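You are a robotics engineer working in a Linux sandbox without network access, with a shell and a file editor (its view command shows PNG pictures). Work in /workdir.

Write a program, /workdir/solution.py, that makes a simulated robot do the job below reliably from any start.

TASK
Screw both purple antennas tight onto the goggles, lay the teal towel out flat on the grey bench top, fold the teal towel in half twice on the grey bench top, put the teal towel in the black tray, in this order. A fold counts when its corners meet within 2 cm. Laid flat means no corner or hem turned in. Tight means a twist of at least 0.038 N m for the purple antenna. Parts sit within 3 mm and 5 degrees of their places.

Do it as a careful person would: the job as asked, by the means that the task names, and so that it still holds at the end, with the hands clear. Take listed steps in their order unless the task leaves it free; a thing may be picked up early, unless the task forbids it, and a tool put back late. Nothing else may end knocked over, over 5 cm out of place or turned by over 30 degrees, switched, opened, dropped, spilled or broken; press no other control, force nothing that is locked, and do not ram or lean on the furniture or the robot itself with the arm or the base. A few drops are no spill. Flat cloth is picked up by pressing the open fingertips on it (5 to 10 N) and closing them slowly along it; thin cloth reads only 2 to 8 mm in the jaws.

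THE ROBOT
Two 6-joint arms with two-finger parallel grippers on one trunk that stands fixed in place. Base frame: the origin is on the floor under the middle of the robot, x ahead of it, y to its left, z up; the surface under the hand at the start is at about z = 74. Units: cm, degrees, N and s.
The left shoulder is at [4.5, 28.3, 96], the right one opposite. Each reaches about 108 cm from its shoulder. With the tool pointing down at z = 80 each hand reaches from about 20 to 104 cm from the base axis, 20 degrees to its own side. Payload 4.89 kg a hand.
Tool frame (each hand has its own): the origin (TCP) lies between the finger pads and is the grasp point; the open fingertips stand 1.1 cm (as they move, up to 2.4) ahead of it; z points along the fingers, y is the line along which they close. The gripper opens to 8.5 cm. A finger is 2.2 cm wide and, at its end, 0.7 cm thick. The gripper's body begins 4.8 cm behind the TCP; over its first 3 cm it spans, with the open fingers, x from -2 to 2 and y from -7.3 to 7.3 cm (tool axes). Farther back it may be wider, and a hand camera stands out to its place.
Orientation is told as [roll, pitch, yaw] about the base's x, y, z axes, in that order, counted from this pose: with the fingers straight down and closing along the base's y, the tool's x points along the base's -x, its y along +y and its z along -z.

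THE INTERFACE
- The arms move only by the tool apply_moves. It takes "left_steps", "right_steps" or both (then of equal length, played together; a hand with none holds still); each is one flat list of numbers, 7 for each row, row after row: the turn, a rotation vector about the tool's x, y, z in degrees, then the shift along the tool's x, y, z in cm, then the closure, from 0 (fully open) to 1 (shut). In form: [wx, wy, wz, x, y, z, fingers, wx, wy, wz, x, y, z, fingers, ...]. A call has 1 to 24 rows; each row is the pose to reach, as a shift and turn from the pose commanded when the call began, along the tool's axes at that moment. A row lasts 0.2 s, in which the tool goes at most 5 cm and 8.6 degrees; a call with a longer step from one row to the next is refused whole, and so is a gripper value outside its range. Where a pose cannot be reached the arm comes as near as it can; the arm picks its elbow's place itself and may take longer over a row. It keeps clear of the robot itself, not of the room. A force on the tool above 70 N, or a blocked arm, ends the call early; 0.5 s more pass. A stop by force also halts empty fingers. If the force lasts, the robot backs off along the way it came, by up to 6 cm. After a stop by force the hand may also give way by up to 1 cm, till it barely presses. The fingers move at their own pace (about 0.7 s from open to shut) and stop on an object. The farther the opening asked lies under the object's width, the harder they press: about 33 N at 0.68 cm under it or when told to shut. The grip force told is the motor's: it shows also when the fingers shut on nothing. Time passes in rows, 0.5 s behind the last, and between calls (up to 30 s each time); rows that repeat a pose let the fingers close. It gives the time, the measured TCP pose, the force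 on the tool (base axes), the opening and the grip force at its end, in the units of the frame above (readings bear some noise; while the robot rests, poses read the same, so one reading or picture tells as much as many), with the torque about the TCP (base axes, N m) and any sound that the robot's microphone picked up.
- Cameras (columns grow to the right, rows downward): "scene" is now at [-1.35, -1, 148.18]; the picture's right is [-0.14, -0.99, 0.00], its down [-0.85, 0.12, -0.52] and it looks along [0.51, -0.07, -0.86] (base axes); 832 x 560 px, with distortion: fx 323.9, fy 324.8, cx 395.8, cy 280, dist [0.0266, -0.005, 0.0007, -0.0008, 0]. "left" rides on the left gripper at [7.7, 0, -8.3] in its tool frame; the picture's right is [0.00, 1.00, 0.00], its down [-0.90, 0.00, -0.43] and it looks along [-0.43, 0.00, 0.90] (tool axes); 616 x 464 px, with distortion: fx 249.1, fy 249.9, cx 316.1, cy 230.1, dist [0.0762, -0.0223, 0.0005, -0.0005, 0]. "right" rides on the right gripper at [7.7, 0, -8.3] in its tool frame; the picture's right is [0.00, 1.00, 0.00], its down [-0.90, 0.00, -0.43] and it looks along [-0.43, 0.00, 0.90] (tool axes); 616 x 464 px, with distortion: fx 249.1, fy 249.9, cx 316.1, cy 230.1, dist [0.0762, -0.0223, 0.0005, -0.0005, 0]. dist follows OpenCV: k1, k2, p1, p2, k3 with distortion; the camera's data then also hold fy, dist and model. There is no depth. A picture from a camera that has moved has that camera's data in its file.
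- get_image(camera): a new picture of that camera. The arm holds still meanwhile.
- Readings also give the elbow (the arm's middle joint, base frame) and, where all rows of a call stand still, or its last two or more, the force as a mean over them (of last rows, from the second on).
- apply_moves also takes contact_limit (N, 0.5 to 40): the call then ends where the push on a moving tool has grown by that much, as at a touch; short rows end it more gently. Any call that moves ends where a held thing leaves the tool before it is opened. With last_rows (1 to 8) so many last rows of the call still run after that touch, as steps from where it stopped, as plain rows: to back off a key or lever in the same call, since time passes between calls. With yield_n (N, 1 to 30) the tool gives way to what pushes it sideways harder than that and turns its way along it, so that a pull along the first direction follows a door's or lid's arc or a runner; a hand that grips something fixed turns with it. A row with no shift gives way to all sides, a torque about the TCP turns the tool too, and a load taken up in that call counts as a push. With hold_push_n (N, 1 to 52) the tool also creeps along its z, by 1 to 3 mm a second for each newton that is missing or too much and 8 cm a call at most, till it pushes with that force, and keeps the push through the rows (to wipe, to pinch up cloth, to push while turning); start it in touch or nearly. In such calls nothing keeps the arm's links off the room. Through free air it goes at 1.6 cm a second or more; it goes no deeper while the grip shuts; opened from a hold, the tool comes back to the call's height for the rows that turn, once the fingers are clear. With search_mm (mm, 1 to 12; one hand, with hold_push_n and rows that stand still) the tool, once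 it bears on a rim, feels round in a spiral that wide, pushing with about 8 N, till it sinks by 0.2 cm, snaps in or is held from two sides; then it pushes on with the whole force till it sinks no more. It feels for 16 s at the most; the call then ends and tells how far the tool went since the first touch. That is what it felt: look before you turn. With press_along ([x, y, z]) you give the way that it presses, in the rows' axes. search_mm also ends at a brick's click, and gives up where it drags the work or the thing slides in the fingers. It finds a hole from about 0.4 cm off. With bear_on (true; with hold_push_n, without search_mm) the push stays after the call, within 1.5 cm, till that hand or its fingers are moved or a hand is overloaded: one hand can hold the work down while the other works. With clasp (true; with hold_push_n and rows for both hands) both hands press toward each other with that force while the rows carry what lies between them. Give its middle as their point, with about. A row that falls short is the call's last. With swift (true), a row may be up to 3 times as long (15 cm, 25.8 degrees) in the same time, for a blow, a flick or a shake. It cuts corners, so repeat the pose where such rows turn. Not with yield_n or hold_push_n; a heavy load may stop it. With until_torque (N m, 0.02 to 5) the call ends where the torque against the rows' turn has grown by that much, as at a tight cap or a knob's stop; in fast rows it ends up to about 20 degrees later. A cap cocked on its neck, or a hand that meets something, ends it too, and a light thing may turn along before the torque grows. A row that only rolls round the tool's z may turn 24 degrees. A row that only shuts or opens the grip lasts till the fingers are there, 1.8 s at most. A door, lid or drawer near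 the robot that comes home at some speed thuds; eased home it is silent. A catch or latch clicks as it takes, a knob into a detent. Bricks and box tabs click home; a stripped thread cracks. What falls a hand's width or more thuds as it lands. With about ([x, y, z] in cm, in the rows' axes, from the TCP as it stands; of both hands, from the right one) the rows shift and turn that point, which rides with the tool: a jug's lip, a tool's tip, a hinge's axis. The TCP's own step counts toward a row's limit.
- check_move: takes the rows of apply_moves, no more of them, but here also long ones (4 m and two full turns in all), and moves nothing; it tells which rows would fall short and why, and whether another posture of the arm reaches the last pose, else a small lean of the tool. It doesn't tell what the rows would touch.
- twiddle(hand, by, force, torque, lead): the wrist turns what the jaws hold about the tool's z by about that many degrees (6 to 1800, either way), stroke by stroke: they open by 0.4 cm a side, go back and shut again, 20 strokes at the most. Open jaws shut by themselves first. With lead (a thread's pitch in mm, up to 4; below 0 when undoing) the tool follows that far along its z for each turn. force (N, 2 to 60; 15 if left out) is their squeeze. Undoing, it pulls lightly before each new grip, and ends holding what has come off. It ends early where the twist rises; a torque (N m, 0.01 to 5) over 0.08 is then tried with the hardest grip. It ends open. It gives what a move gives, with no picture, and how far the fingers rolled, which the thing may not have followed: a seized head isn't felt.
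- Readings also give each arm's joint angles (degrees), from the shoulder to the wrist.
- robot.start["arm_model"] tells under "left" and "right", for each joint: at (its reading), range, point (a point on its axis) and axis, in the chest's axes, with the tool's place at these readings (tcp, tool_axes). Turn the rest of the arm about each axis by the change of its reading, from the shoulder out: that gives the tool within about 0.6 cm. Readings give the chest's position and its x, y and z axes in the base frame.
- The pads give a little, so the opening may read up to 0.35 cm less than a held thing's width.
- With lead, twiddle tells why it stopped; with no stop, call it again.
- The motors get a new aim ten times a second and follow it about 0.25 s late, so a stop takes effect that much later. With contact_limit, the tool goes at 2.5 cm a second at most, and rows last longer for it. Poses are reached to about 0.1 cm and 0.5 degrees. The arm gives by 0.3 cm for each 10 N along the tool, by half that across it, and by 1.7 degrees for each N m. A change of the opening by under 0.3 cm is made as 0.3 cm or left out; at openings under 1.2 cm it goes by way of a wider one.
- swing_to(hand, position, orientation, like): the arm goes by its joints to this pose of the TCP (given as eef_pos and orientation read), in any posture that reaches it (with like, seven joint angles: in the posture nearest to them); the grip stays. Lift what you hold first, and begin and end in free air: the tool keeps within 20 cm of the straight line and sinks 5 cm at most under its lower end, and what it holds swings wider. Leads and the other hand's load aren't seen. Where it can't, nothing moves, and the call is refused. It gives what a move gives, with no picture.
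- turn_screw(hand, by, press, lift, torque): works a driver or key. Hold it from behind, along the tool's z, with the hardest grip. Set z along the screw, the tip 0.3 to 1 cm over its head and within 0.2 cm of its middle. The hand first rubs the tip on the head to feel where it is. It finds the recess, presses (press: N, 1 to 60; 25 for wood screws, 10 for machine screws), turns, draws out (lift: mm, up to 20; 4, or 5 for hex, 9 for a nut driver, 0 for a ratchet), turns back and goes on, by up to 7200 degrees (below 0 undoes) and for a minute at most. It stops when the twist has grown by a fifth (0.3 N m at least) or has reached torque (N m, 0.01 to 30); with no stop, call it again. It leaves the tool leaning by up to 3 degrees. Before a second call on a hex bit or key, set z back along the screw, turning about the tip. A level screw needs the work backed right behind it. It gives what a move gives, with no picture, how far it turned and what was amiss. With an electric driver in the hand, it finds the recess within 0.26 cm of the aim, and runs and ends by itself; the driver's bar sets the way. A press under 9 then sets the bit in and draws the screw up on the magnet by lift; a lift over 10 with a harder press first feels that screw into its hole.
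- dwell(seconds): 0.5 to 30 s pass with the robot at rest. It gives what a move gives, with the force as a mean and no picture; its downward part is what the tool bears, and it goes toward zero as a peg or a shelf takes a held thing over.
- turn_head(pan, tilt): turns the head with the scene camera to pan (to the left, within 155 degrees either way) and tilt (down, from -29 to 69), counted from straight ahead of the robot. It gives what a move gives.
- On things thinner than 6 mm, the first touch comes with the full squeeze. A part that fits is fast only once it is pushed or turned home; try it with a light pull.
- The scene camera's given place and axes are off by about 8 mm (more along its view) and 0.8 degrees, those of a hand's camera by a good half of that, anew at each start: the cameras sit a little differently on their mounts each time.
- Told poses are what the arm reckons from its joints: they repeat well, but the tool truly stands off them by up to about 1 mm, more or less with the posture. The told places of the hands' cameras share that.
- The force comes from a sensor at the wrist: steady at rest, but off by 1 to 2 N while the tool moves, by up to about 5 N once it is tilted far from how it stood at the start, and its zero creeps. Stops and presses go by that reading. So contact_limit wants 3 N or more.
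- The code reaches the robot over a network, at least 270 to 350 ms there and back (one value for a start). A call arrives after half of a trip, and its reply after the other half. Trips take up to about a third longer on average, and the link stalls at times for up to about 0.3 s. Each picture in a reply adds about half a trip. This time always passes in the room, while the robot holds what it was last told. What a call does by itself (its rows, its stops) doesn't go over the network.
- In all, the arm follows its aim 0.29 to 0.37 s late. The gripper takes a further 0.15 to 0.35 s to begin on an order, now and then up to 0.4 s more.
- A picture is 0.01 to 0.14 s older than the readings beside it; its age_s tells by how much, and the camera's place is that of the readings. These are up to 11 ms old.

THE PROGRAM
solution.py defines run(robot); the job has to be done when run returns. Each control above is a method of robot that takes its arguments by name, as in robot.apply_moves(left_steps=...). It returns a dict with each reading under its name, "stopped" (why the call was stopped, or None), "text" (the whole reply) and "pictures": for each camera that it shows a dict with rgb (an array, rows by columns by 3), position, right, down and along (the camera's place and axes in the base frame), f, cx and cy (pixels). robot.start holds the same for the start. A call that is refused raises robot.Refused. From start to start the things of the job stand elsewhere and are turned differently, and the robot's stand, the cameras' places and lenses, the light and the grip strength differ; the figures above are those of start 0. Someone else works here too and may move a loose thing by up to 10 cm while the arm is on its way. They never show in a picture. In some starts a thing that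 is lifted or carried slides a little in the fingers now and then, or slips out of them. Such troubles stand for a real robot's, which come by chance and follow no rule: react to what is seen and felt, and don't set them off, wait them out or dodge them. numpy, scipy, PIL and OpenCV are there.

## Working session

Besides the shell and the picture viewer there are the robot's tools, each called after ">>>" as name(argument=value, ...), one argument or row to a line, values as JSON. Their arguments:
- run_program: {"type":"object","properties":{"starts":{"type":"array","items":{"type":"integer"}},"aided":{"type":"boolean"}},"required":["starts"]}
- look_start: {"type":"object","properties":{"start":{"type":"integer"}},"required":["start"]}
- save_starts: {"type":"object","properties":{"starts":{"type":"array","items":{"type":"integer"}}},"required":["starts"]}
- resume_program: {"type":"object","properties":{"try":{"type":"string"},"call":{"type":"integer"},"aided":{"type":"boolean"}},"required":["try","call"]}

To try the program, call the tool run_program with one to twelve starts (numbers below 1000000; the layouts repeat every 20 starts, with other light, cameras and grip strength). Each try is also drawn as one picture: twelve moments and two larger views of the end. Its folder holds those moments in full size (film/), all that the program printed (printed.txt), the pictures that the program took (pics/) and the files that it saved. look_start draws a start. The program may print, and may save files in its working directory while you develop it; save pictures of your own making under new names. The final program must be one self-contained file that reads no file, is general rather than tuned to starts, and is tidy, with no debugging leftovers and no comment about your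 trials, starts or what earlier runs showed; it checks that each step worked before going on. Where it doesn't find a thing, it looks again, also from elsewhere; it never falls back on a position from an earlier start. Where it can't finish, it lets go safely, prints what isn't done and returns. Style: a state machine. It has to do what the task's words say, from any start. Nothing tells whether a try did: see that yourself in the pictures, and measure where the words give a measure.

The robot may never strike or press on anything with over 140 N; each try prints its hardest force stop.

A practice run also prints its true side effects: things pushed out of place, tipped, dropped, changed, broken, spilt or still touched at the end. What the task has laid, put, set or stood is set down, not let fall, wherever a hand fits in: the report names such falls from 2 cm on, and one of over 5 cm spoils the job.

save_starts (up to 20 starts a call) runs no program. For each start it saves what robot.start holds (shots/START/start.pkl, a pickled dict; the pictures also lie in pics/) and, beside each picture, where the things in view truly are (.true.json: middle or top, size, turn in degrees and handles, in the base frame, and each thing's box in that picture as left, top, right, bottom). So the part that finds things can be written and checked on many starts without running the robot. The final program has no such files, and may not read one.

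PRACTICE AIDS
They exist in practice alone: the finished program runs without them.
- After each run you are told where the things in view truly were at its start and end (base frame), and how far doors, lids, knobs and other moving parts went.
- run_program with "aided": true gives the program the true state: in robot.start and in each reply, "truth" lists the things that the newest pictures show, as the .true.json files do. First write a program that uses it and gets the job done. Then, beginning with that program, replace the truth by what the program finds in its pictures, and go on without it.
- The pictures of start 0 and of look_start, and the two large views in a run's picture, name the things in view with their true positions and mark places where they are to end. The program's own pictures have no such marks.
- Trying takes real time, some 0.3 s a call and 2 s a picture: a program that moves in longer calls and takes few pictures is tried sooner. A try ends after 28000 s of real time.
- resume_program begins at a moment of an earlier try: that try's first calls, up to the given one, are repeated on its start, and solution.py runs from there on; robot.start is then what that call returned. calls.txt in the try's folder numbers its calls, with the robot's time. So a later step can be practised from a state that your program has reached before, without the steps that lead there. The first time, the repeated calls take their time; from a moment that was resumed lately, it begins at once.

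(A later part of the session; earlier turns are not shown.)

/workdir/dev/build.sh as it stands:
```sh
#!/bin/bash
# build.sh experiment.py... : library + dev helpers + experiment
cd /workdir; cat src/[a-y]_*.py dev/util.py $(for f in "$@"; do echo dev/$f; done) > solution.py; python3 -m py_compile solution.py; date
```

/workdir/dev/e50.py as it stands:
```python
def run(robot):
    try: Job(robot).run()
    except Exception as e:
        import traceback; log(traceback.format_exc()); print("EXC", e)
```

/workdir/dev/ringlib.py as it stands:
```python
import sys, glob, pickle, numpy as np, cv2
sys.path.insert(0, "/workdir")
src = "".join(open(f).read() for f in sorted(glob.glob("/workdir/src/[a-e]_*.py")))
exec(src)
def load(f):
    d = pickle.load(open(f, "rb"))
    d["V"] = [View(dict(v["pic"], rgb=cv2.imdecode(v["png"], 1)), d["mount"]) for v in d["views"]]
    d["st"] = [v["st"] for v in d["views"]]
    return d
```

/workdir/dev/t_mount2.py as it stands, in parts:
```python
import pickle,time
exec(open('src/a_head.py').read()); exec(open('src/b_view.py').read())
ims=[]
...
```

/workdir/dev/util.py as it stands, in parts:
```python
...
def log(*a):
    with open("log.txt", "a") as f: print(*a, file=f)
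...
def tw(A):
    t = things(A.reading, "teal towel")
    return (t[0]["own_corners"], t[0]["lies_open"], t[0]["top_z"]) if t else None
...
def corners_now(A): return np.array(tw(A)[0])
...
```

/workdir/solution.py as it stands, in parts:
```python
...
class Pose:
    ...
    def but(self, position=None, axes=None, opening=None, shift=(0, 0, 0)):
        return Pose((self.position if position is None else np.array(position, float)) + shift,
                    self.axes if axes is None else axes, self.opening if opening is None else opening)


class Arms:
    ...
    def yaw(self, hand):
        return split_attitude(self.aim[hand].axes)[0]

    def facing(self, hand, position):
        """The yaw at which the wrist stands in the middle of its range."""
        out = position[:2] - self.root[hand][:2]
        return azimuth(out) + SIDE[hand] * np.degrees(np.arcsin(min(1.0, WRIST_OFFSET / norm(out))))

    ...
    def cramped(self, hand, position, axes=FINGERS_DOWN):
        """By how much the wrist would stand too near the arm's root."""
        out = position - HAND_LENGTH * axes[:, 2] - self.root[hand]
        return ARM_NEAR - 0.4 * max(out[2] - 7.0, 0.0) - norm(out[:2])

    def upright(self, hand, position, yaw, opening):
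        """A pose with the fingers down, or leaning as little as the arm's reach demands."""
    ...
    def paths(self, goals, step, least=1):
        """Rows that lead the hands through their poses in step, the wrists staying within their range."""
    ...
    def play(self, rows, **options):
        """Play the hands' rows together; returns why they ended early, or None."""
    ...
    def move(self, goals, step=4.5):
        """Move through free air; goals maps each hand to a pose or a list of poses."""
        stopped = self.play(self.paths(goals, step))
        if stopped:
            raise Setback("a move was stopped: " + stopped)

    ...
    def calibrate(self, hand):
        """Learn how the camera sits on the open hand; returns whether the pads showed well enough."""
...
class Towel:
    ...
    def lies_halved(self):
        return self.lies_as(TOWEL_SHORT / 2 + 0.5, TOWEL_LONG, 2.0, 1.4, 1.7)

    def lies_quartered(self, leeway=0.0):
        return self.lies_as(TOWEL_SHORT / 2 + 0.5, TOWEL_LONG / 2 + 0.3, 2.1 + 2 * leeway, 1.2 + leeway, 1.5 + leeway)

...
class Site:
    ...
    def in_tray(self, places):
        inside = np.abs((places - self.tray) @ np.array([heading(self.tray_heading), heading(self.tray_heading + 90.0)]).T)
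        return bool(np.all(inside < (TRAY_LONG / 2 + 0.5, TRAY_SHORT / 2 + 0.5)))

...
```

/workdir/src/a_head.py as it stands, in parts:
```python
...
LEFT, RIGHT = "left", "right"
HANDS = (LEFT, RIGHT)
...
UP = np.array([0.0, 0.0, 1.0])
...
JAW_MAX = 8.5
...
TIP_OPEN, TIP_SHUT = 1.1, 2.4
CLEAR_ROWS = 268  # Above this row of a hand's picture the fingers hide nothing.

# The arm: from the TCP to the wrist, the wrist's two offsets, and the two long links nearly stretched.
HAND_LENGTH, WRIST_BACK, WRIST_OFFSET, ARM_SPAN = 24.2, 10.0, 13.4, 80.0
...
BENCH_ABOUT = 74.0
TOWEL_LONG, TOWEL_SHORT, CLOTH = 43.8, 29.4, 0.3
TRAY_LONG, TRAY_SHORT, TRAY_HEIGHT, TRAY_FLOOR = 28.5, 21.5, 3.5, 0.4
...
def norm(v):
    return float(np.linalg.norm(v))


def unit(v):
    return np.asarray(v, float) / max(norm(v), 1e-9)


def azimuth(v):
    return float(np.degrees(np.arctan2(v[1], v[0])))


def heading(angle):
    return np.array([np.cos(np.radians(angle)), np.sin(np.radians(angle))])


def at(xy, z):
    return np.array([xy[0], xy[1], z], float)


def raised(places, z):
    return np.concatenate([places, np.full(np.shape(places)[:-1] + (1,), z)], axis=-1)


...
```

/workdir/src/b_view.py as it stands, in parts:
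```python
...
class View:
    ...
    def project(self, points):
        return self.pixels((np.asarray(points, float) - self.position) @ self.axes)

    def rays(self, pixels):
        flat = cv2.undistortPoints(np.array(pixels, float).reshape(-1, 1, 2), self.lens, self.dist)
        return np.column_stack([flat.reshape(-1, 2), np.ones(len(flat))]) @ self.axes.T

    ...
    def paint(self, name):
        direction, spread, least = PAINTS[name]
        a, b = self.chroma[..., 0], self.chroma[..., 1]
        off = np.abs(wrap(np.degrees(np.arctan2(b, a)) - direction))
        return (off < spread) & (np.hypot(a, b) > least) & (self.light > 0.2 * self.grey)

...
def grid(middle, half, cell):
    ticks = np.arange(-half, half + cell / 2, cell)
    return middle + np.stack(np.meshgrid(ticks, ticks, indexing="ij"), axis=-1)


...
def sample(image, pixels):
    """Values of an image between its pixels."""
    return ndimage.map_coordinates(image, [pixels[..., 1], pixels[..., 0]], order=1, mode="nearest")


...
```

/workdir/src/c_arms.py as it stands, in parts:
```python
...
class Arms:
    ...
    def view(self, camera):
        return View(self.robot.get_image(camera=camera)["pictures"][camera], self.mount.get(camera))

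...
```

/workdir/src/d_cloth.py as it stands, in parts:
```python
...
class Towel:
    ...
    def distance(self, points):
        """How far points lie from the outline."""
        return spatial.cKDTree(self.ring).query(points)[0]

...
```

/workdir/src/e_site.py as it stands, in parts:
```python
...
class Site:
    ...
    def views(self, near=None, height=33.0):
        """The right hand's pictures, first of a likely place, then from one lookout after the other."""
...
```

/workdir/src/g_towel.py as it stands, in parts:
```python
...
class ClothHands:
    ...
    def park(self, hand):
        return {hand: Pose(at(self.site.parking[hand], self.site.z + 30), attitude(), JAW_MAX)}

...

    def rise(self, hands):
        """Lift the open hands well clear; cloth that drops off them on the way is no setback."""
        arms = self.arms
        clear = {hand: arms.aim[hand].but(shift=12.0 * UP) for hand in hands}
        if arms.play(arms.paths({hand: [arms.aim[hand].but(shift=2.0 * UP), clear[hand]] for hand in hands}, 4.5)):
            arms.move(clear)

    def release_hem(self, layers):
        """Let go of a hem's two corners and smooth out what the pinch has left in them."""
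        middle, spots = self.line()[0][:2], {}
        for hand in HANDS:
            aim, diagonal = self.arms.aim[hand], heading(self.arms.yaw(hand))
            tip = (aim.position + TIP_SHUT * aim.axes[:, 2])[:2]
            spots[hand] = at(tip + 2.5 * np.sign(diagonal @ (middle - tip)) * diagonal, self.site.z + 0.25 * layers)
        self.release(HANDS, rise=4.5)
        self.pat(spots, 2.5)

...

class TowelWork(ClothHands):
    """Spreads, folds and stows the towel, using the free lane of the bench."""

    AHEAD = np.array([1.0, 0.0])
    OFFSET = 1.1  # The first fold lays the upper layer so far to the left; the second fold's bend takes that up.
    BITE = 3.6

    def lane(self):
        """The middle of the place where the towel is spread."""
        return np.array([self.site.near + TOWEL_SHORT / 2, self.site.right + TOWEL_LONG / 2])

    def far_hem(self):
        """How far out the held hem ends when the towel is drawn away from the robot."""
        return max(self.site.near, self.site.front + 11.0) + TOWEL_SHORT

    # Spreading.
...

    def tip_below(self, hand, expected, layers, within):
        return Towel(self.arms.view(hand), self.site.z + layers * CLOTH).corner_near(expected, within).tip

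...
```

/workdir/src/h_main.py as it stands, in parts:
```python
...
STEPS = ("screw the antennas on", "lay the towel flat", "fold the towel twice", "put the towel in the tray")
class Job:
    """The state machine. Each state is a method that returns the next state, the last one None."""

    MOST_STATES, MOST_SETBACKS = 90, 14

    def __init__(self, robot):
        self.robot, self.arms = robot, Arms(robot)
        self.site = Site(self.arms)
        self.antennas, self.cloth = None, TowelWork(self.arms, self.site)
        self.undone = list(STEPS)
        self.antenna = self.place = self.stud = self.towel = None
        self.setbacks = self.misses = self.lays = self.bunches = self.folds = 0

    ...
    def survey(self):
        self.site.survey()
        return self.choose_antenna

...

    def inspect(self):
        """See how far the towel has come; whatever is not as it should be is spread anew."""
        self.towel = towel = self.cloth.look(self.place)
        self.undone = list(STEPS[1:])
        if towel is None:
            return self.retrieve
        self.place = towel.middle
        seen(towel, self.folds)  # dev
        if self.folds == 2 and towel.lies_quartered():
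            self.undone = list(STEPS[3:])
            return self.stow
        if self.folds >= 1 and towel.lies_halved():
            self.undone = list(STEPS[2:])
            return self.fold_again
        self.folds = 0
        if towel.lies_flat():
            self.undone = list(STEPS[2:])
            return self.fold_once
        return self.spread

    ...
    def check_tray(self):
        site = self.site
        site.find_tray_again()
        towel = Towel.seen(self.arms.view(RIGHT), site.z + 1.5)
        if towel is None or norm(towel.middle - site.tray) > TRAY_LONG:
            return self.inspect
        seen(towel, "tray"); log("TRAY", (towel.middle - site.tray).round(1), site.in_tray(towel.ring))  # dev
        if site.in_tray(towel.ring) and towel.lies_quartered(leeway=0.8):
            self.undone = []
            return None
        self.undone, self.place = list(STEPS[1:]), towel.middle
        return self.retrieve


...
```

```bash
cd /workdir; python3 - <<'E'
p='src/d_cloth.py'; s=open(p).read()
s+='''

def tip_sightlines(view, corner, sides, z):
    """The lines of sight to what looks like a tip of cloth near a corner, and how clearly each shows.

    A tip is where the cloth's colour falls off both ways, be it toward the ground or into the shadow on a lower layer.
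    """
    pixels = view.project(raised(corner + grid(np.zeros(2), 5.5, 0.06) @ sides, z))
    rgb = cv2.GaussianBlur(view.rgb.astype(np.float32), (0, 0), 0.7)
    plan = sample(np.log(np.maximum(rgb[..., 1:].mean(axis=2) - rgb[..., 0], 0.0) + 12.0), pixels)
    x, y, xx, xy, yy = (ndimage.gaussian_filter(plan, 4.0, order) * 4.0 ** sum(order)
                        for order in ((1, 0), (0, 1), (2, 0), (1, 1), (0, 2)))
    pointed = (-(xx + yy) / 2 - 1.1 * np.hypot((xx - yy) / 2, xy)) * (x + y > 0.7 * np.hypot(x, y))
    unhidden = (pixels[..., 1] < CLEAR_ROWS) | (np.abs(pixels[..., 0] - view.lens[0, 2]) < BETWEEN_FINGERS)
    unhidden &= np.all((pixels > 4) & (pixels < np.array(rgb.shape[1::-1]) - 5), axis=-1)
    on_cloth = ndimage.maximum_filter(sample(view.paint("teal").astype(np.float32), pixels), 9) > 0.5
    peaks = (pointed == ndimage.maximum_filter(pointed, 7)) & (pointed > 0.03) & on_cloth & ndimage.binary_erosion(unhidden, iterations=8)
    return [(unit(view.rays(pixel)[0]), min(value / 0.06, 1.0)) for pixel, value in zip(pixels[peaks], pointed[peaks])]


def find_tips(views, corner, sides, z, most):
    """The tips of the layers at a corner: the points in which the sightlines of many views meet."""
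    lines = [(k, np.eye(3) - np.outer(ray, ray), weight) for k, view in enumerate(views)
             for ray, weight in tip_sightlines(view, corner, sides, z + 2.0)]
    if not lines:
        return []
    owner, across, weights = map(np.array, zip(*lines))
    offsets = np.einsum("nij,nj->ni", across, [views[k].position for k in owner])
    first, second = np.nonzero(owner[:, None] < owner)
    points = np.linalg.solve(across[first] + across[second] + 1e-9 * np.eye(3), (offsets[first] + offsets[second])[..., None])[..., 0]
    points = points[(np.abs(points[:, 2] - z - 3.3) < 3.7) & (np.linalg.norm(points[:, :2] - corner, axis=1) < 4.5)]
    misses = np.linalg.norm(np.einsum("nij,pj->pni", across, points) - offsets, axis=2)
    votes, tips = weights * np.exp(-0.5 * (misses / 0.14) ** 2), []
    while len(tips) < most:
        support = sum(votes[:, owner == k].max(axis=1, initial=0.0) for k in range(len(views)))
        if support.max(initial=0.0) < max(0.36 * len(views), 2.3):
            break
        best = np.argmax(support)
        tips.append(np.linalg.solve(np.einsum("n,nij->ij", votes[best], across), votes[best] @ offsets))
        votes = votes * (misses[best] > 0.3)
    return tips
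'''
open(p,'w').write(s)
p='src/a_head.py'; s=open(p).read()
s=s.replace('''CLEAR_ROWS = 268  # Above this row of a hand's picture the fingers hide nothing.
''','''CLEAR_ROWS = 268  # Above this row of a hand's picture the fingers hide nothing.
BETWEEN_FINGERS = 70  # Nor do the open fingers within so many columns of its middle.
''')
open(p,'w').write(s)
E
cat > dev/tipcheck.py <<'E'
exec(open("/workdir/dev/ringlib.py").read())
import time
for f in sorted(glob.glob("/workdir/runs/072_start*/ring*.pkl")):
    d = load(f); r = []
    for drop in (0, 1):
        V = [v for v, st in zip(d["V"], d["st"]) if st[2] == 90 and not (drop and st[0] == -17)]
        t = time.time(); tips = find_tips(V, d["tip"], np.array([d["way"], heading(azimuth(d["way"]) + 90)]), d["z"], 4)
        r.append("%d/%d %.1f" % (len(tips), len(V), max((norm((a - b)[:2]) for a, b in itertools.combinations(tips, 2)), default=0)))
    print(f[-20:-4], d["tag"], "%.1f" % spatial.distance.pdist(d["corners"][:, :2]).max(), r, "%.1fs" % (time.time() - t))
E
python3 dev/tipcheck.py | sort -k3 -n
```

```text
2_start212/ring1 bench 0.6 ['3/7 0.6', '3/6 0.7'] 0.1s
2_start215/ring2 fake0 0.8 ['1/7 0.0', '1/6 0.0'] 0.1s
2_start219/ring1 bench 0.8 ['2/7 0.2', '2/6 0.0'] 0.1s
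2_start212/ring3 tray1 1.0 ['3/5 0.9', '3/5 0.9'] 0.1s
2_start217/ring1 bench 1.0 ['3/7 1.1', '2/6 1.2'] 0.1s
2_start217/ring2 fake0 1.0 ['3/7 0.8', '2/6 0.9'] 0.1s
2_start211/ring2 fake0 1.1 ['2/7 1.1', '2/6 1.1'] 0.1s
2_start212/ring2 fake0 1.1 ['2/7 0.7', '2/6 0.7'] 0.1s
2_start215/ring1 bench 1.1 ['2/7 0.3', '2/6 0.3'] 0.1s
2_start210/ring1 bench 1.2 ['2/7 1.2', '2/6 1.3'] 0.1s
2_start211/ring3 fake1 1.2 ['3/7 1.1', '3/6 1.0'] 0.1s
2_start219/ring2 tray0 1.2 ['3/7 1.1', '3/6 1.2'] 0.1s
2_start214/ring3 tray1 1.3 ['2/8 1.1', '3/7 1.1'] 0.1s
2_start217/ring3 tray1 1.3 ['4/6 3.9', '4/6 3.9'] 0.1s
2_start208/ring2 fake0 1.4 ['3/7 1.5', '3/6 1.4'] 0.1s
2_start215/ring3 tray1 1.4 ['2/5 0.6', '2/5 0.6'] 0.1s
2_start208/ring1 bench 1.5 ['2/7 0.6', '2/6 0.6'] 0.1s
2_start209/ring2 fake0 1.5 ['4/7 1.6', '3/6 1.4'] 0.1s
2_start210/ring2 fake0 1.5 ['1/7 0.0', '1/6 0.0'] 0.1s
2_start214/ring2 fake0 1.5 ['2/7 1.2', '2/6 1.2'] 0.1s
2_start209/ring1 bench 1.6 ['2/7 1.4', '2/6 1.5'] 0.1s
2_start209/ring3 tray1 1.6 ['3/7 1.7', '3/7 1.7'] 0.1s
2_start211/ring4 tray2 1.6 ['2/8 1.0', '3/7 1.1'] 0.2s
2_start213/ring2 fake0 1.7 ['4/7 1.9', '4/6 1.9'] 0.1s
2_start210/ring3 tray1 1.8 ['4/7 2.0', '4/6 2.0'] 0.1s
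2_start211/ring1 bench 1.8 ['3/7 2.1', '2/6 0.8'] 0.1s
2_start213/ring1 bench 2.1 ['3/7 2.4', '3/6 2.4'] 0.1s
2_start218/ring1 bench 2.1 ['3/7 2.3', '3/6 2.4'] 0.1s
2_start213/ring3 tray1 2.3 ['4/7 2.3', '4/7 2.3'] 0.1s
2_start218/ring2 tray0 2.3 ['3/7 2.1', '3/6 2.2'] 0.1s
2_start214/ring1 bench 2.4 ['1/7 0.0', '1/6 0.0'] 0.1s
2_start208/ring3 tray1 4.0 ['4/7 3.9', '4/7 3.9'] 0.2s
```

```bash
cd /workdir; python3 - <<'E'
p='src/g_towel.py'; s=open(p).read()
old=s[s.index("    def rise(self, hands):"):s.index("    def release_hem")]
s=s.replace(old,'''    def above(self, hand, height):
        """The pose so far above the hand's present one, leaning only as the arm's reach demands."""
        aim = self.arms.aim[hand]
        return self.arms.upright(hand, aim.position + height * UP, self.arms.yaw(hand), aim.opening)

    def rise(self, hands):
        """Lift the open hands well clear; cloth that drops off them on the way is no setback."""
        arms = self.arms
        clear = {hand: self.above(hand, 12.0) for hand in hands}
        if arms.play(arms.paths({hand: [self.above(hand, 2.0), clear[hand]] for hand in hands}, 4.5)):
            arms.move(clear)

''')
old=s[s.index("        for hand in HANDS:\n            aim = arms.aim[hand]\n            arms.play(arms.paths({hand: aim.but(at(aim.position, max("):s.index("class TowelWork")]
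s=s.replace(old,'''        for hand in HANDS:
            arms.play(arms.paths({hand: self.above(hand, max(site.z + 21.0 - arms.aim[hand].position[2], 0.0))}, 4.0))


''')
s=s.replace('''    def tip_below(self, hand, expected, layers, within):''','''    def corner_gap(self, hand, towel, toward, layers):
        """Look from many sides at the towel's outermost corner in a direction; returns how far apart its layers end."""
        arms, frame, views = self.arms, towel.frame(), []
        k = int(np.argmax(frame @ toward))
        sides = np.array([unit(side) for side in sorted((frame[(k + 1) % 4] - frame[k], frame[k - 1] - frame[k]), key=norm)])
        for offsets in self.ROUND_CORNER:
            position = at(frame[k] + offsets @ sides, self.site.z + 13.0)
            if arms.cramped(hand, position) < 8.0:
                wrist_turn = np.clip(arms.wrist_turn(hand, position, azimuth(sides[0])), -155.0, 155.0)
                arms.move({hand: arms.upright(hand, position, arms.facing(hand, position) + wrist_turn, JAW_MAX)})
                views.append(arms.view(hand))
        tips = find_tips(views, frame[k], sides, self.site.z, layers)
        dump_ring(self, hand, views, frame[k], sides, layers, tips)  # dev
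        return max((norm((first - second)[:2]) for first, second in itertools.combinations(tips, 2)), default=0.0)

    def tip_below(self, hand, expected, layers, within):''')
s=s.replace('''    BITE = 3.6
''','''    BITE = 3.6
    ROUND_CORNER = np.array([(8, 9), (3, 13), (-1, 18), (-1, 9), (-9, 3), (0, 0), (-9, -2), (0, -9), (8, -5)])
''')
open(p,'w').write(s)

p='src/h_main.py'; s=open(p).read()
s=s.replace("MOST_STATES, MOST_SETBACKS = 90, 14","MOST_STATES, MOST_SETBACKS, MOST_REFOLDS = 160, 16, 6")
s=s.replace("self.setbacks = self.misses = self.lays = self.bunches = self.folds = 0","self.setbacks = self.misses = self.lays = self.bunches = self.folds = self.refolds = 0\n        self.gap = np.inf")
s=s.replace('''    def inspect(self):
''','''    def fold_will_do(self, hand, towel, toward, layers):
        """Whether a fold's corners meet; after many new beginnings a fold is taken as it is."""
        self.gap = self.cloth.corner_gap(hand, towel, toward, layers)
        self.refolds += self.gap > FOLD_GAP
        return self.gap <= FOLD_GAP or self.refolds > self.MOST_REFOLDS

    def inspect(self):
''')
s=s.replace("towel.lies_quartered():","towel.lies_quartered() and self.fold_will_do(LEFT, towel, (-1.0, 1.0), 4):")
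s=s.replace("towel.lies_halved():","towel.lies_halved() and self.fold_will_do(LEFT, towel, (-1.0, -1.0), 2):")
s=s.replace('''        if site.in_tray(towel.ring) and towel.lies_quartered(leeway=0.8):
            self.undone = []
''','''        if (site.in_tray(towel.ring) and towel.lies_quartered(leeway=0.8)
                and self.fold_will_do(RIGHT, towel, -heading(site.tray_heading + 45.0), 4)):
            self.undone = [] if self.gap <= FOLD_GAP else [STEPS[2]]
''')
open(p,'w').write(s)
p='src/a_head.py'; s=open(p).read()
s=s.replace("TOWEL_LONG, TOWEL_SHORT, CLOTH = 43.8, 29.4, 0.3","TOWEL_LONG, TOWEL_SHORT, CLOTH, FOLD_GAP = 43.8, 29.4, 0.3, 2.0")
open(p,'w').write(s)
E
cat >> dev/util.py <<'E'
RINGS = []
def dump_ring(W, hand, views, tip, sides, layers, tips):
    est = max((norm((a - b)[:2]) for a, b in itertools.combinations(tips, 2)), default=0.0)
    c = corners_now(W.arms) if tw(W.arms) else np.zeros((4, 3)); c = c[np.argsort(np.linalg.norm(c[:, :2] - tip, axis=1))[:layers]]
    log("GAP", hand, layers, "views", len(views), "tips", len(tips), "est %.2f true %.2f" % (est, spatial.distance.pdist(c[:, :2]).max()), "t", W.arms.reading["t"])
    RINGS.append(1)
    pickle.dump(dict(views=[dict(png=cv2.imencode(".png", v.rgb)[1], pic=dict(f=v.lens[0, 0], fy=v.lens[1, 1], cx=v.lens[0, 2], cy=v.lens[1, 2], dist=v.dist, position=v.position, right=v.axes[:, 0], down=v.axes[:, 1], along=v.axes[:, 2]), st=(0, 0, 90.0)) for v in views],
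        mount=None, tip=tip, sides=sides, way=sides[1], corners=c, tag=hand + str(layers), z=W.site.z), open("ring%d.pkl" % len(RINGS), "wb"))
E
cat > dev/e55.py <<'E'
def run(robot):
    job = Job(robot)
    A, site = job.arms, job.site
    def prepare():
        for h in HANDS: A.calibrate(h)
        A.move(job.cloth.park(LEFT)); site.survey(); job.antennas = 1; job.undone = list(STEPS[1:])
        job.place = site.teal.mean(axis=0) if len(site.teal) else job.cloth.lane(); log("SITE", site.near, site.right, site.front, job.place)
        return job.inspect
    job.prepare = prepare; job.MOST_REFOLDS = 2
    try: job.run()
    except Exception as e:
        import traceback; log(traceback.format_exc()); print("EXC", e)
E
dev/build.sh e50.py; grep -n "def corner_gap" -A16 solution.py
```

```text
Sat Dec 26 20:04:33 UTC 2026
1480:    def corner_gap(self, hand, towel, toward, layers):
1481-        """Look from many sides at the towel's outermost corner in a direction; returns how far apart its layers end."""
1482-        arms, frame, views = self.arms, towel.frame(), []
1483-        k = int(np.argmax(frame @ toward))
1484-        sides = np.array([unit(side) for side in sorted((frame[(k + 1) % 4] - frame[k], frame[k - 1] - frame[k]), key=norm)])
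1485-        for offsets in self.ROUND_CORNER:
1486-            position = at(frame[k] + offsets @ sides, self.site.z + 13.0)
1487-            if arms.cramped(hand, position) < 8.0:
1488-                wrist_turn = np.clip(arms.wrist_turn(hand, position, azimuth(sides[0])), -155.0, 155.0)
1489-                arms.move({hand: arms.upright(hand, position, arms.facing(hand, position) + wrist_turn, JAW_MAX)})
1490-                views.append(arms.view(hand))
1491-        tips = find_tips(views, frame[k], sides, self.site.z, layers)
1492-        dump_ring(self, hand, views, frame[k], sides, layers, tips)  # dev
1493-        return max((norm((first - second)[:2]) for first, second in itertools.combinations(tips, 2)), default=0.0)
1494-
1495-    def tip_below(self, hand, expected, layers, within):
1496-        return Towel(self.arms.view(hand), self.site.z + layers * CLOTH).corner_near(expected, within).tip
```

```bash
cd /workdir; dev/build.sh e55.py
```

```text
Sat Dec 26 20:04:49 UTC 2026
```

>>> run_program(
  starts=[300,301,302,303,304,305,306,307,312,315,316,319],
  aided=true,
)

```text
start 300: the program ran to its end; ended at 329 s after 183 calls; force stops 0; side effects: none; picture: runs/073_start300/film.png
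truly, at the start (base frame, cm): video goggles middle [31.5, -10.3, 76.6], turned 123.0 degrees; purple antenna middle [56.8, -22.8, 74.8], turned 45.0 degrees; purple antenna middle [51.7, -28.4, 74.8], turned 152.0 degrees; teal towel middle [47.5, 4.2, 76.1], its own corners [[45.8, 6.1, 74.3], [38.9, -5.5, 74.7], [64.9, 5.4, 74.3], [40.1, 15.3, 75.2]], 32% lying open; grey bench top top [54.9, 26.0, 74.0], turned -90.0 degrees; black tray top [38.9, -41.8, 74.4], turned -90.0 degrees; antenna holder middle [48.9, -19.0, 74.9], turned -90.0 degrees; black tray middle [38.9, -41.8, 75.7], turned -90.0 degrees
truly, at the end (base frame, cm): video goggles middle [31.5, -10.3, 76.6], turned 123.0 degrees; purple antenna middle [56.8, -22.8, 74.8], turned 45.0 degrees; purple antenna middle [51.7, -28.5, 74.8], turned 152.0 degrees; teal towel middle [39.9, -41.5, 76.0], its own corners [[28.4, -45.8, 75.7], [28.2, -45.4, 76.7], [29.2, -46.8, 74.7], [28.3, -45.6, 75.2]], 25% lying open; grey bench top top [54.9, 26.0, 74.0], turned -90.0 degrees; black tray top [38.9, -41.8, 74.4], turned -90.0 degrees; antenna holder middle [48.9, -19.0, 74.9], turned -90.0 degrees; black tray middle [38.9, -41.8, 75.7], turned -90.0 degrees
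the job is done

start 301: the program ran to its end; ended at 460 s after 229 calls; force stops 3, the hardest at 70 N; side effects: none; picture: runs/073_start301/film.png
truly, at the start (base frame, cm): video goggles middle [41.7, -35.2, 76.6], turned 88.0 degrees; purple antenna middle [50.4, -43.4, 74.8], turned 168.0 degrees; purple antenna middle [33.3, -27.5, 74.8], turned -95.0 degrees; teal towel middle [51.1, -10.5, 76.5], its own corners [[49.5, -8.0, 74.3], [43.7, -19.6, 74.9], [57.8, -6.9, 74.3], [43.0, 0.7, 74.3]], 24% lying open; grey bench top top [59.9, 11.0, 74.0], turned -90.0 degrees; black tray top [43.9, -56.8, 74.4], turned -90.0 degrees; black tray middle [43.9, -56.8, 75.7], turned -90.0 degrees; antenna holder middle [53.9, -34.0, 74.9], turned -90.0 degrees
truly, at the end (base frame, cm): video goggles middle [41.7, -35.2, 76.6], turned 88.0 degrees; purple antenna middle [50.4, -43.4, 74.8], turned 168.0 degrees; purple antenna middle [33.3, -27.5, 74.8], turned -95.0 degrees; teal towel middle [44.9, -55.3, 76.2], its own corners [[34.1, -61.0, 75.1], [33.7, -60.9, 76.7], [34.3, -61.5, 78.4], [35.0, -60.8, 79.4]], 23% lying open; grey bench top top [59.9, 11.0, 74.0], turned -90.0 degrees; black tray top [43.9, -56.8, 74.4], turned -90.0 degrees; folded orange t-shirt middle [44.3, 73.2, 77.1], turned -89.0 degrees; antenna holder middle [53.9, -34.0, 74.9], turned -90.0 degrees; black tray middle [43.9, -56.8, 75.7], turned -90.0 degrees; folded orange t-shirt middle [45.2, 73.7, 75.0], turned -91.0 degrees
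the job is done

start 302: the program ran to its end; ended at 972 s after 503 calls; force stops 0; side effects: none; picture: runs/073_start302/film.png
truly, at the start (base frame, cm): video goggles middle [49.7, -9.7, 76.6], turned -178.0 degrees; purple antenna middle [64.6, -17.9, 74.8], turned 125.0 degrees; purple antenna middle [64.9, -11.2, 75.5], turned -130.0 degrees; teal towel middle [53.7, 11.9, 76.6], its own corners [[51.4, 15.5, 74.3], [46.9, 2.2, 74.9], [61.7, 16.2, 74.9], [45.5, 23.1, 74.3]], 24% lying open; grey bench top top [69.9, 31.0, 74.0], turned -90.0 degrees; black tray top [53.9, -36.8, 74.4], turned -90.0 degrees; antenna holder middle [62.3, -10.2, 74.9], turned -90.0 degrees; black tray middle [53.9, -36.8, 75.7], turned -90.0 degrees
truly, at the end (base frame, cm): video goggles middle [49.7, -9.7, 76.6], turned -178.0 degrees; purple antenna middle [64.6, -17.9, 74.8], turned 125.0 degrees; purple antenna middle [64.9, -11.2, 75.5], turned -130.0 degrees; teal towel middle [55.0, -35.8, 76.2], its own corners [[44.5, -41.6, 75.4], [44.3, -41.2, 76.3], [45.5, -42.5, 74.7], [44.7, -41.7, 74.7]], 23% lying open; grey bench top top [69.9, 31.0, 74.0], turned -90.0 degrees; black tray top [53.9, -36.8, 74.4], turned -90.0 degrees; black tray middle [53.9, -36.8, 75.7], turned -90.0 degrees; antenna holder middle [62.3, -10.2, 74.9], turned -90.0 degrees
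setback: a move was stopped: stopped in row 12 (left hand): the held thing left
setback: a corner of the towel is not where it was
setback: a corner of the towel is not where it was
the job is done

start 303: the program ran to its end; ended at 1211 s after 595 calls; force stops 0; side effects: none; picture: runs/073_start303/film.png
truly, at the start (base frame, cm): video goggles middle [45.1, -24.2, 76.6], turned 64.0 degrees; purple antenna middle [64.5, -30.9, 74.8], turned -63.0 degrees; purple antenna middle [68.2, -25.8, 74.8], turned 150.0 degrees; teal towel middle [61.2, -1.2, 76.6], its own corners [[60.4, 1.2, 74.3], [52.7, -9.7, 74.7], [68.4, -9.6, 74.8], [55.0, 10.9, 76.0]], 23% lying open; grey bench top top [64.9, 16.0, 74.0], turned -90.0 degrees; black tray top [48.9, -51.8, 74.4], turned -90.0 degrees; black tray middle [48.9, -51.8, 75.7], turned -90.0 degrees; antenna holder middle [58.9, -29.0, 74.9], turned -90.0 degrees
truly, at the end (base frame, cm): video goggles middle [45.1, -24.2, 76.6], turned 64.0 degrees; purple antenna middle [64.5, -30.9, 74.8], turned -63.0 degrees; purple antenna middle [68.2, -25.8, 74.8], turned 150.0 degrees; teal towel middle [49.9, -50.4, 76.1], its own corners [[39.5, -56.3, 75.9], [39.2, -56.4, 76.5], [40.4, -57.8, 74.7], [39.5, -56.6, 75.3]], 24% lying open; grey bench top top [64.9, 16.0, 74.0], turned -90.0 degrees; black tray top [48.9, -51.8, 74.4], turned -90.0 degrees; black tray middle [48.9, -51.8, 75.7], turned -90.0 degrees; folded orange t-shirt middle [49.4, 78.2, 77.1], turned -89.0 degrees; antenna holder middle [58.9, -29.0, 74.9], turned -90.0 degrees; folded orange t-shirt middle [50.2, 78.7, 75.0], turned -91.0 degrees
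the job is done

start 304: the program ran to its end; ended at 1060 s after 517 calls; force stops 1, the hardest at 70 N; side effects: none; picture: runs/073_start304/film.png
truly, at the start (base frame, cm): video goggles middle [49.9, -23.0, 76.6], turned -72.0 degrees; purple antenna middle [71.1, -24.2, 74.8], turned -41.0 degrees; purple antenna middle [69.8, -29.9, 74.8], turned -108.0 degrees; teal towel middle [56.0, -4.2, 76.3], its own corners [[54.9, -2.5, 74.3], [50.1, -14.2, 74.3], [65.8, 0.5, 74.3], [46.8, 5.4, 74.3]], 26% lying open; grey bench top top [69.9, 16.0, 74.0], turned -90.0 degrees; black tray top [53.9, -51.8, 74.4], turned -90.0 degrees; antenna holder middle [63.9, -29.0, 74.9], turned -90.0 degrees; black tray middle [53.9, -51.8, 75.7], turned -90.0 degrees
truly, at the end (base frame, cm): video goggles middle [49.9, -23.0, 76.6], turned -72.0 degrees; purple antenna middle [71.1, -24.2, 74.8], turned -41.0 degrees; purple antenna middle [69.8, -29.9, 74.8], turned -108.0 degrees; teal towel middle [54.4, -50.7, 76.1], its own corners [[45.0, -57.3, 74.8], [44.3, -56.8, 74.7], [45.2, -57.1, 76.8], [44.7, -57.1, 75.9]], 23% lying open; grey bench top top [69.9, 16.0, 74.0], turned -90.0 degrees; black tray top [53.9, -51.8, 74.4], turned -90.0 degrees; black tray middle [53.9, -51.8, 75.7], turned -90.0 degrees; folded orange t-shirt middle [54.3, 78.2, 77.1], turned -89.0 degrees; antenna holder middle [63.9, -29.0, 74.9], turned -90.0 degrees; folded orange t-shirt middle [55.2, 78.7, 75.0], turned -91.0 degrees
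the job is done

start 305: the program ran to its end; ended at 891 s after 470 calls; force stops 0; side effects: none; picture: runs/073_start305/film.png
truly, at the start (base frame, cm): video goggles middle [35.6, -13.6, 76.6], turned 94.0 degrees; purple antenna middle [55.2, -10.1, 74.8], turned 104.0 degrees; purple antenna middle [58.2, -19.3, 74.8], turned -164.0 degrees; teal towel middle [47.8, 11.7, 76.6], its own corners [[46.9, 13.9, 74.3], [39.9, 3.5, 74.6], [53.8, 2.7, 75.3], [40.9, 23.2, 74.3]], 24% lying open; grey bench top top [54.9, 26.0, 74.0], turned -90.0 degrees; black tray top [38.9, -41.8, 74.4], turned -90.0 degrees; antenna holder middle [48.9, -19.0, 74.9], turned -90.0 degrees; black tray middle [38.9, -41.8, 75.7], turned -90.0 degrees
truly, at the end (base frame, cm): video goggles middle [35.6, -13.6, 76.6], turned 94.0 degrees; purple antenna middle [55.2, -10.1, 74.8], turned 104.0 degrees; purple antenna middle [58.2, -19.3, 74.8], turned -164.0 degrees; teal towel middle [38.7, -40.1, 75.9], its own corners [[28.5, -47.5, 75.7], [28.9, -47.6, 76.3], [29.6, -47.9, 74.7], [28.4, -47.4, 75.1]], 24% lying open; grey bench top top [54.9, 26.0, 74.0], turned -90.0 degrees; black tray top [38.9, -41.8, 74.4], turned -90.0 degrees; antenna holder middle [48.9, -19.0, 74.9], turned -90.0 degrees; black tray middle [38.9, -41.8, 75.7], turned -90.0 degrees
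the job is done

start 306: the program ran to its end; ended at 505 s after 292 calls; force stops 1, the hardest at 70 N; side effects: none; picture: runs/073_start306/film.png
truly, at the start (base frame, cm): video goggles middle [35.1, -13.2, 76.6], turned -1.0 degrees; purple antenna middle [56.4, -17.9, 74.8], turned -121.0 degrees; purple antenna middle [54.5, -13.9, 74.8], turned -132.0 degrees; teal towel middle [47.1, 2.4, 76.3], its own corners [[46.2, 4.3, 74.3], [39.3, -5.7, 74.6], [57.4, -4.8, 77.1], [40.4, 15.1, 74.3]], 24% lying open; grey bench top top [54.9, 26.0, 74.0], turned -90.0 degrees; black tray top [38.9, -41.8, 74.4], turned -90.0 degrees; antenna holder middle [48.9, -19.0, 74.9], turned -90.0 degrees; black tray middle [38.9, -41.8, 75.7], turned -90.0 degrees
truly, at the end (base frame, cm): video goggles middle [35.1, -13.2, 76.6], turned -1.0 degrees; purple antenna middle [56.4, -17.9, 74.8], turned -121.0 degrees; purple antenna middle [54.5, -13.9, 74.8], turned -132.0 degrees; teal towel middle [39.2, -41.0, 76.0], its own corners [[29.2, -48.5, 75.6], [29.3, -48.3, 76.6], [30.1, -49.1, 75.5], [29.6, -48.1, 75.0]], 24% lying open; grey bench top top [54.9, 26.0, 74.0], turned -90.0 degrees; black tray top [38.9, -41.8, 74.4], turned -90.0 degrees; black tray middle [38.9, -41.8, 75.7], turned -90.0 degrees; antenna holder middle [48.9, -19.0, 74.9], turned -90.0 degrees
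setback: the towel is not in the fingers
setback: a move was stopped: the arm fell short
setback: a move was stopped: the arm fell short
setback: a move was stopped: the arm fell short
setback: a move was stopped: the arm fell short
setback: a move was stopped: the arm fell short
setback: a move was stopped: the arm fell short
setback: a move was stopped: the arm fell short
setback: a move was stopped: the arm fell short
setback: a move was stopped: the arm fell short
setback: a move was stopped: the arm fell short
setback: a move was stopped: the arm fell short
setback: a move was stopped: the arm fell short
setback: a move was stopped: the arm fell short
setback: a move was stopped: the arm fell short
setback: a move was stopped: the arm fell short
setback: a move was stopped: the arm fell short
the hands could not be parked: a move was stopped: the arm fell short
not done: lay the towel flat, fold the towel twice, put the towel in the tray

start 307: the program ran to its end; ended at 1254 s after 630 calls; force stops 1, the hardest at 70 N; side effects: none; picture: runs/073_start307/film.png
truly, at the start (base frame, cm): video goggles middle [40.3, -16.4, 76.6], turned -66.0 degrees; purple antenna middle [61.2, -15.4, 74.8], turned -148.0 degrees; purple antenna middle [63.6, -30.1, 74.8], turned 36.0 degrees; teal towel middle [56.4, -2.0, 76.4], its own corners [[54.9, 1.0, 74.3], [48.9, -10.9, 75.0], [63.9, -0.2, 74.3], [48.6, 9.6, 74.3]], 24% lying open; grey bench top top [64.9, 21.0, 74.0], turned -90.0 degrees; black tray top [48.9, -46.8, 74.4], turned -90.0 degrees; antenna holder middle [58.9, -24.0, 74.9], turned -90.0 degrees; black tray middle [48.9, -46.8, 75.7], turned -90.0 degrees
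truly, at the end (base frame, cm): video goggles middle [40.3, -16.4, 76.6], turned -66.0 degrees; purple antenna middle [61.2, -15.4, 74.8], turned -148.0 degrees; purple antenna middle [63.6, -30.1, 74.8], turned 36.0 degrees; teal towel middle [50.6, -45.2, 76.0], its own corners [[41.1, -51.3, 78.1], [40.4, -51.1, 76.9], [40.7, -51.6, 76.1], [40.9, -51.7, 74.8]], 23% lying open; grey bench top top [64.9, 21.0, 74.0], turned -90.0 degrees; black tray top [48.9, -46.8, 74.4], turned -90.0 degrees; black tray middle [48.9, -46.8, 75.7], turned -90.0 degrees; antenna holder middle [58.9, -24.0, 74.9], turned -90.0 degrees; folded orange t-shirt middle [49.3, 83.2, 77.1], turned -89.0 degrees; folded orange t-shirt middle [50.2, 83.7, 75.0], turned -91.0 degrees
setback: a corner of the towel is not where it was
the job is done

start 312: the program ran to its end; ended at 910 s after 455 calls; force stops 1, the hardest at 70 N; side effects: none; picture: runs/073_start312/film.png
truly, at the start (base frame, cm): video goggles middle [30.9, -9.5, 76.6], turned 79.0 degrees; purple antenna middle [51.4, -3.9, 74.8], turned 28.0 degrees; purple antenna middle [52.3, -22.7, 74.8], turned -109.0 degrees; teal towel middle [51.4, 15.7, 76.4], its own corners [[50.3, 19.3, 74.3], [42.4, 7.8, 74.6], [59.1, 18.6, 75.6], [47.8, 30.5, 74.3]], 26% lying open; grey bench top top [54.9, 31.0, 74.0], turned -90.0 degrees; black tray top [38.9, -36.8, 74.4], turned -90.0 degrees; antenna holder middle [48.9, -14.0, 74.9], turned -90.0 degrees; black tray middle [38.9, -36.8, 75.7], turned -90.0 degrees
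truly, at the end (base frame, cm): video goggles middle [30.9, -9.5, 76.6], turned 79.0 degrees; purple antenna middle [51.4, -3.9, 74.8], turned 28.0 degrees; purple antenna middle [52.3, -22.7, 74.8], turned -109.0 degrees; teal towel middle [40.3, -35.2, 76.1], its own corners [[30.2, -40.5, 74.7], [29.2, -40.6, 74.7], [29.5, -41.6, 76.0], [29.8, -41.4, 78.2]], 24% lying open; grey bench top top [54.9, 31.0, 74.0], turned -90.0 degrees; black tray top [38.9, -36.8, 74.4], turned -90.0 degrees; black tray middle [38.9, -36.8, 75.7], turned -90.0 degrees; antenna holder middle [48.9, -14.0, 74.9], turned -90.0 degrees
the job is done

start 315: the program ran to its end; ended at 473 s after 242 calls; force stops 1, the hardest at 70 N; side effects: none; picture: runs/073_start315/film.png
truly, at the start (base frame, cm): video goggles middle [31.9, -14.1, 76.6], turned 59.0 degrees; purple antenna middle [37.7, -31.7, 74.8], turned -1.0 degrees; purple antenna middle [30.6, -32.5, 74.8], turned 91.0 degrees; teal towel middle [50.1, 7.8, 76.4], its own corners [[48.9, 10.1, 74.3], [41.2, -0.4, 74.9], [56.9, -1.1, 77.0], [43.2, 17.7, 74.3]], 25% lying open; grey bench top top [54.9, 21.0, 74.0], turned -90.0 degrees; black tray top [38.9, -46.8, 74.4], turned -90.0 degrees; antenna holder middle [48.9, -24.0, 74.9], turned -90.0 degrees; black tray middle [38.9, -46.8, 75.7], turned -90.0 degrees
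truly, at the end (base frame, cm): video goggles middle [31.9, -14.1, 76.6], turned 59.0 degrees; purple antenna middle [37.7, -31.7, 74.8], turned -1.0 degrees; purple antenna middle [30.6, -32.5, 74.8], turned 91.0 degrees; teal towel middle [40.4, -45.8, 76.1], its own corners [[29.3, -51.4, 76.3], [31.3, -51.6, 77.4], [29.2, -51.3, 74.7], [30.4, -52.5, 75.0]], 23% lying open; grey bench top top [54.9, 21.0, 74.0], turned -90.0 degrees; black tray top [38.9, -46.8, 74.4], turned -90.0 degrees; antenna holder middle [48.9, -24.0, 74.9], turned -90.0 degrees; black tray middle [38.9, -46.8, 75.7], turned -90.0 degrees; folded orange t-shirt middle [39.3, 83.2, 77.1], turned -89.0 degrees; folded orange t-shirt middle [40.2, 83.7, 75.0], turned -91.0 degrees
the job is done

start 316: the program ran to its end; ended at 1249 s after 599 calls; force stops 2, the hardest at 70 N; side effects: none; picture: runs/073_start316/film.png
truly, at the start (base frame, cm): video goggles middle [39.0, -25.7, 76.6], turned 105.0 degrees; purple antenna middle [56.0, -24.4, 74.8], turned -120.0 degrees; purple antenna middle [48.7, -41.6, 74.8], turned 94.0 degrees; teal towel middle [45.8, -9.3, 76.7], its own corners [[45.2, -7.4, 74.3], [36.9, -17.2, 74.8], [54.7, -9.9, 76.0], [40.6, 4.2, 74.3]], 23% lying open; grey bench top top [59.9, 11.0, 74.0], turned -90.0 degrees; black tray top [43.9, -56.8, 74.4], turned -90.0 degrees; antenna holder middle [53.9, -34.0, 74.9], turned -90.0 degrees; black tray middle [43.9, -56.8, 75.7], turned -90.0 degrees
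truly, at the end (base frame, cm): video goggles middle [39.0, -25.7, 76.6], turned 105.0 degrees; purple antenna middle [56.0, -24.4, 74.8], turned -120.0 degrees; purple antenna middle [48.7, -41.6, 74.8], turned 94.0 degrees; teal towel middle [44.9, -55.5, 76.0], its own corners [[35.3, -63.0, 77.0], [36.0, -63.3, 78.4], [35.7, -63.1, 75.6], [35.8, -63.4, 76.7]], 23% lying open; grey bench top top [59.9, 11.0, 74.0], turned -90.0 degrees; black tray top [43.9, -56.8, 74.4], turned -90.0 degrees; folded orange t-shirt middle [44.3, 73.2, 77.1], turned -89.0 degrees; antenna holder middle [53.9, -34.0, 74.9], turned -90.0 degrees; folded orange t-shirt middle [45.2, 73.7, 75.0], turned -91.0 degrees; black tray middle [43.9, -56.8, 75.7], turned -90.0 degrees
setback: a corner of the towel is not where it was
the job is done

start 319: the program ran to its end; ended at 345 s after 193 calls; force stops 0; side effects: none; picture: runs/073_start319/film.png
truly, at the start (base frame, cm): video goggles middle [55.5, -4.1, 76.6], turned 6.0 degrees; purple antenna middle [47.2, -15.0, 74.8], turned -129.0 degrees; purple antenna middle [76.9, -23.5, 74.8], turned -114.0 degrees; teal towel middle [61.7, 16.2, 76.4], its own corners [[60.7, 19.0, 74.3], [54.9, 6.8, 74.7], [67.4, 7.7, 78.3], [57.9, 31.0, 74.3]], 23% lying open; grey bench top top [74.9, 31.0, 74.0], turned -90.0 degrees; black tray top [58.9, -36.8, 74.4], turned -90.0 degrees; antenna holder middle [68.9, -14.0, 74.9], turned -90.0 degrees; black tray middle [58.9, -36.8, 75.7], turned -90.0 degrees
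truly, at the end (base frame, cm): video goggles middle [55.5, -4.1, 76.6], turned 6.0 degrees; purple antenna middle [47.2, -15.0, 74.8], turned -129.0 degrees; purple antenna middle [76.9, -23.5, 74.8], turned -114.0 degrees; teal towel middle [59.8, -36.3, 75.6], its own corners [[50.1, -41.9, 77.0], [49.0, -43.1, 76.2], [48.7, -42.5, 75.8], [48.7, -42.6, 74.7]], 26% lying open; grey bench top top [74.9, 31.0, 74.0], turned -90.0 degrees; black tray top [58.9, -36.8, 74.4], turned -90.0 degrees; black tray middle [58.9, -36.8, 75.7], turned -90.0 degrees; antenna holder middle [68.9, -14.0, 74.9], turned -90.0 degrees
the job is done
```

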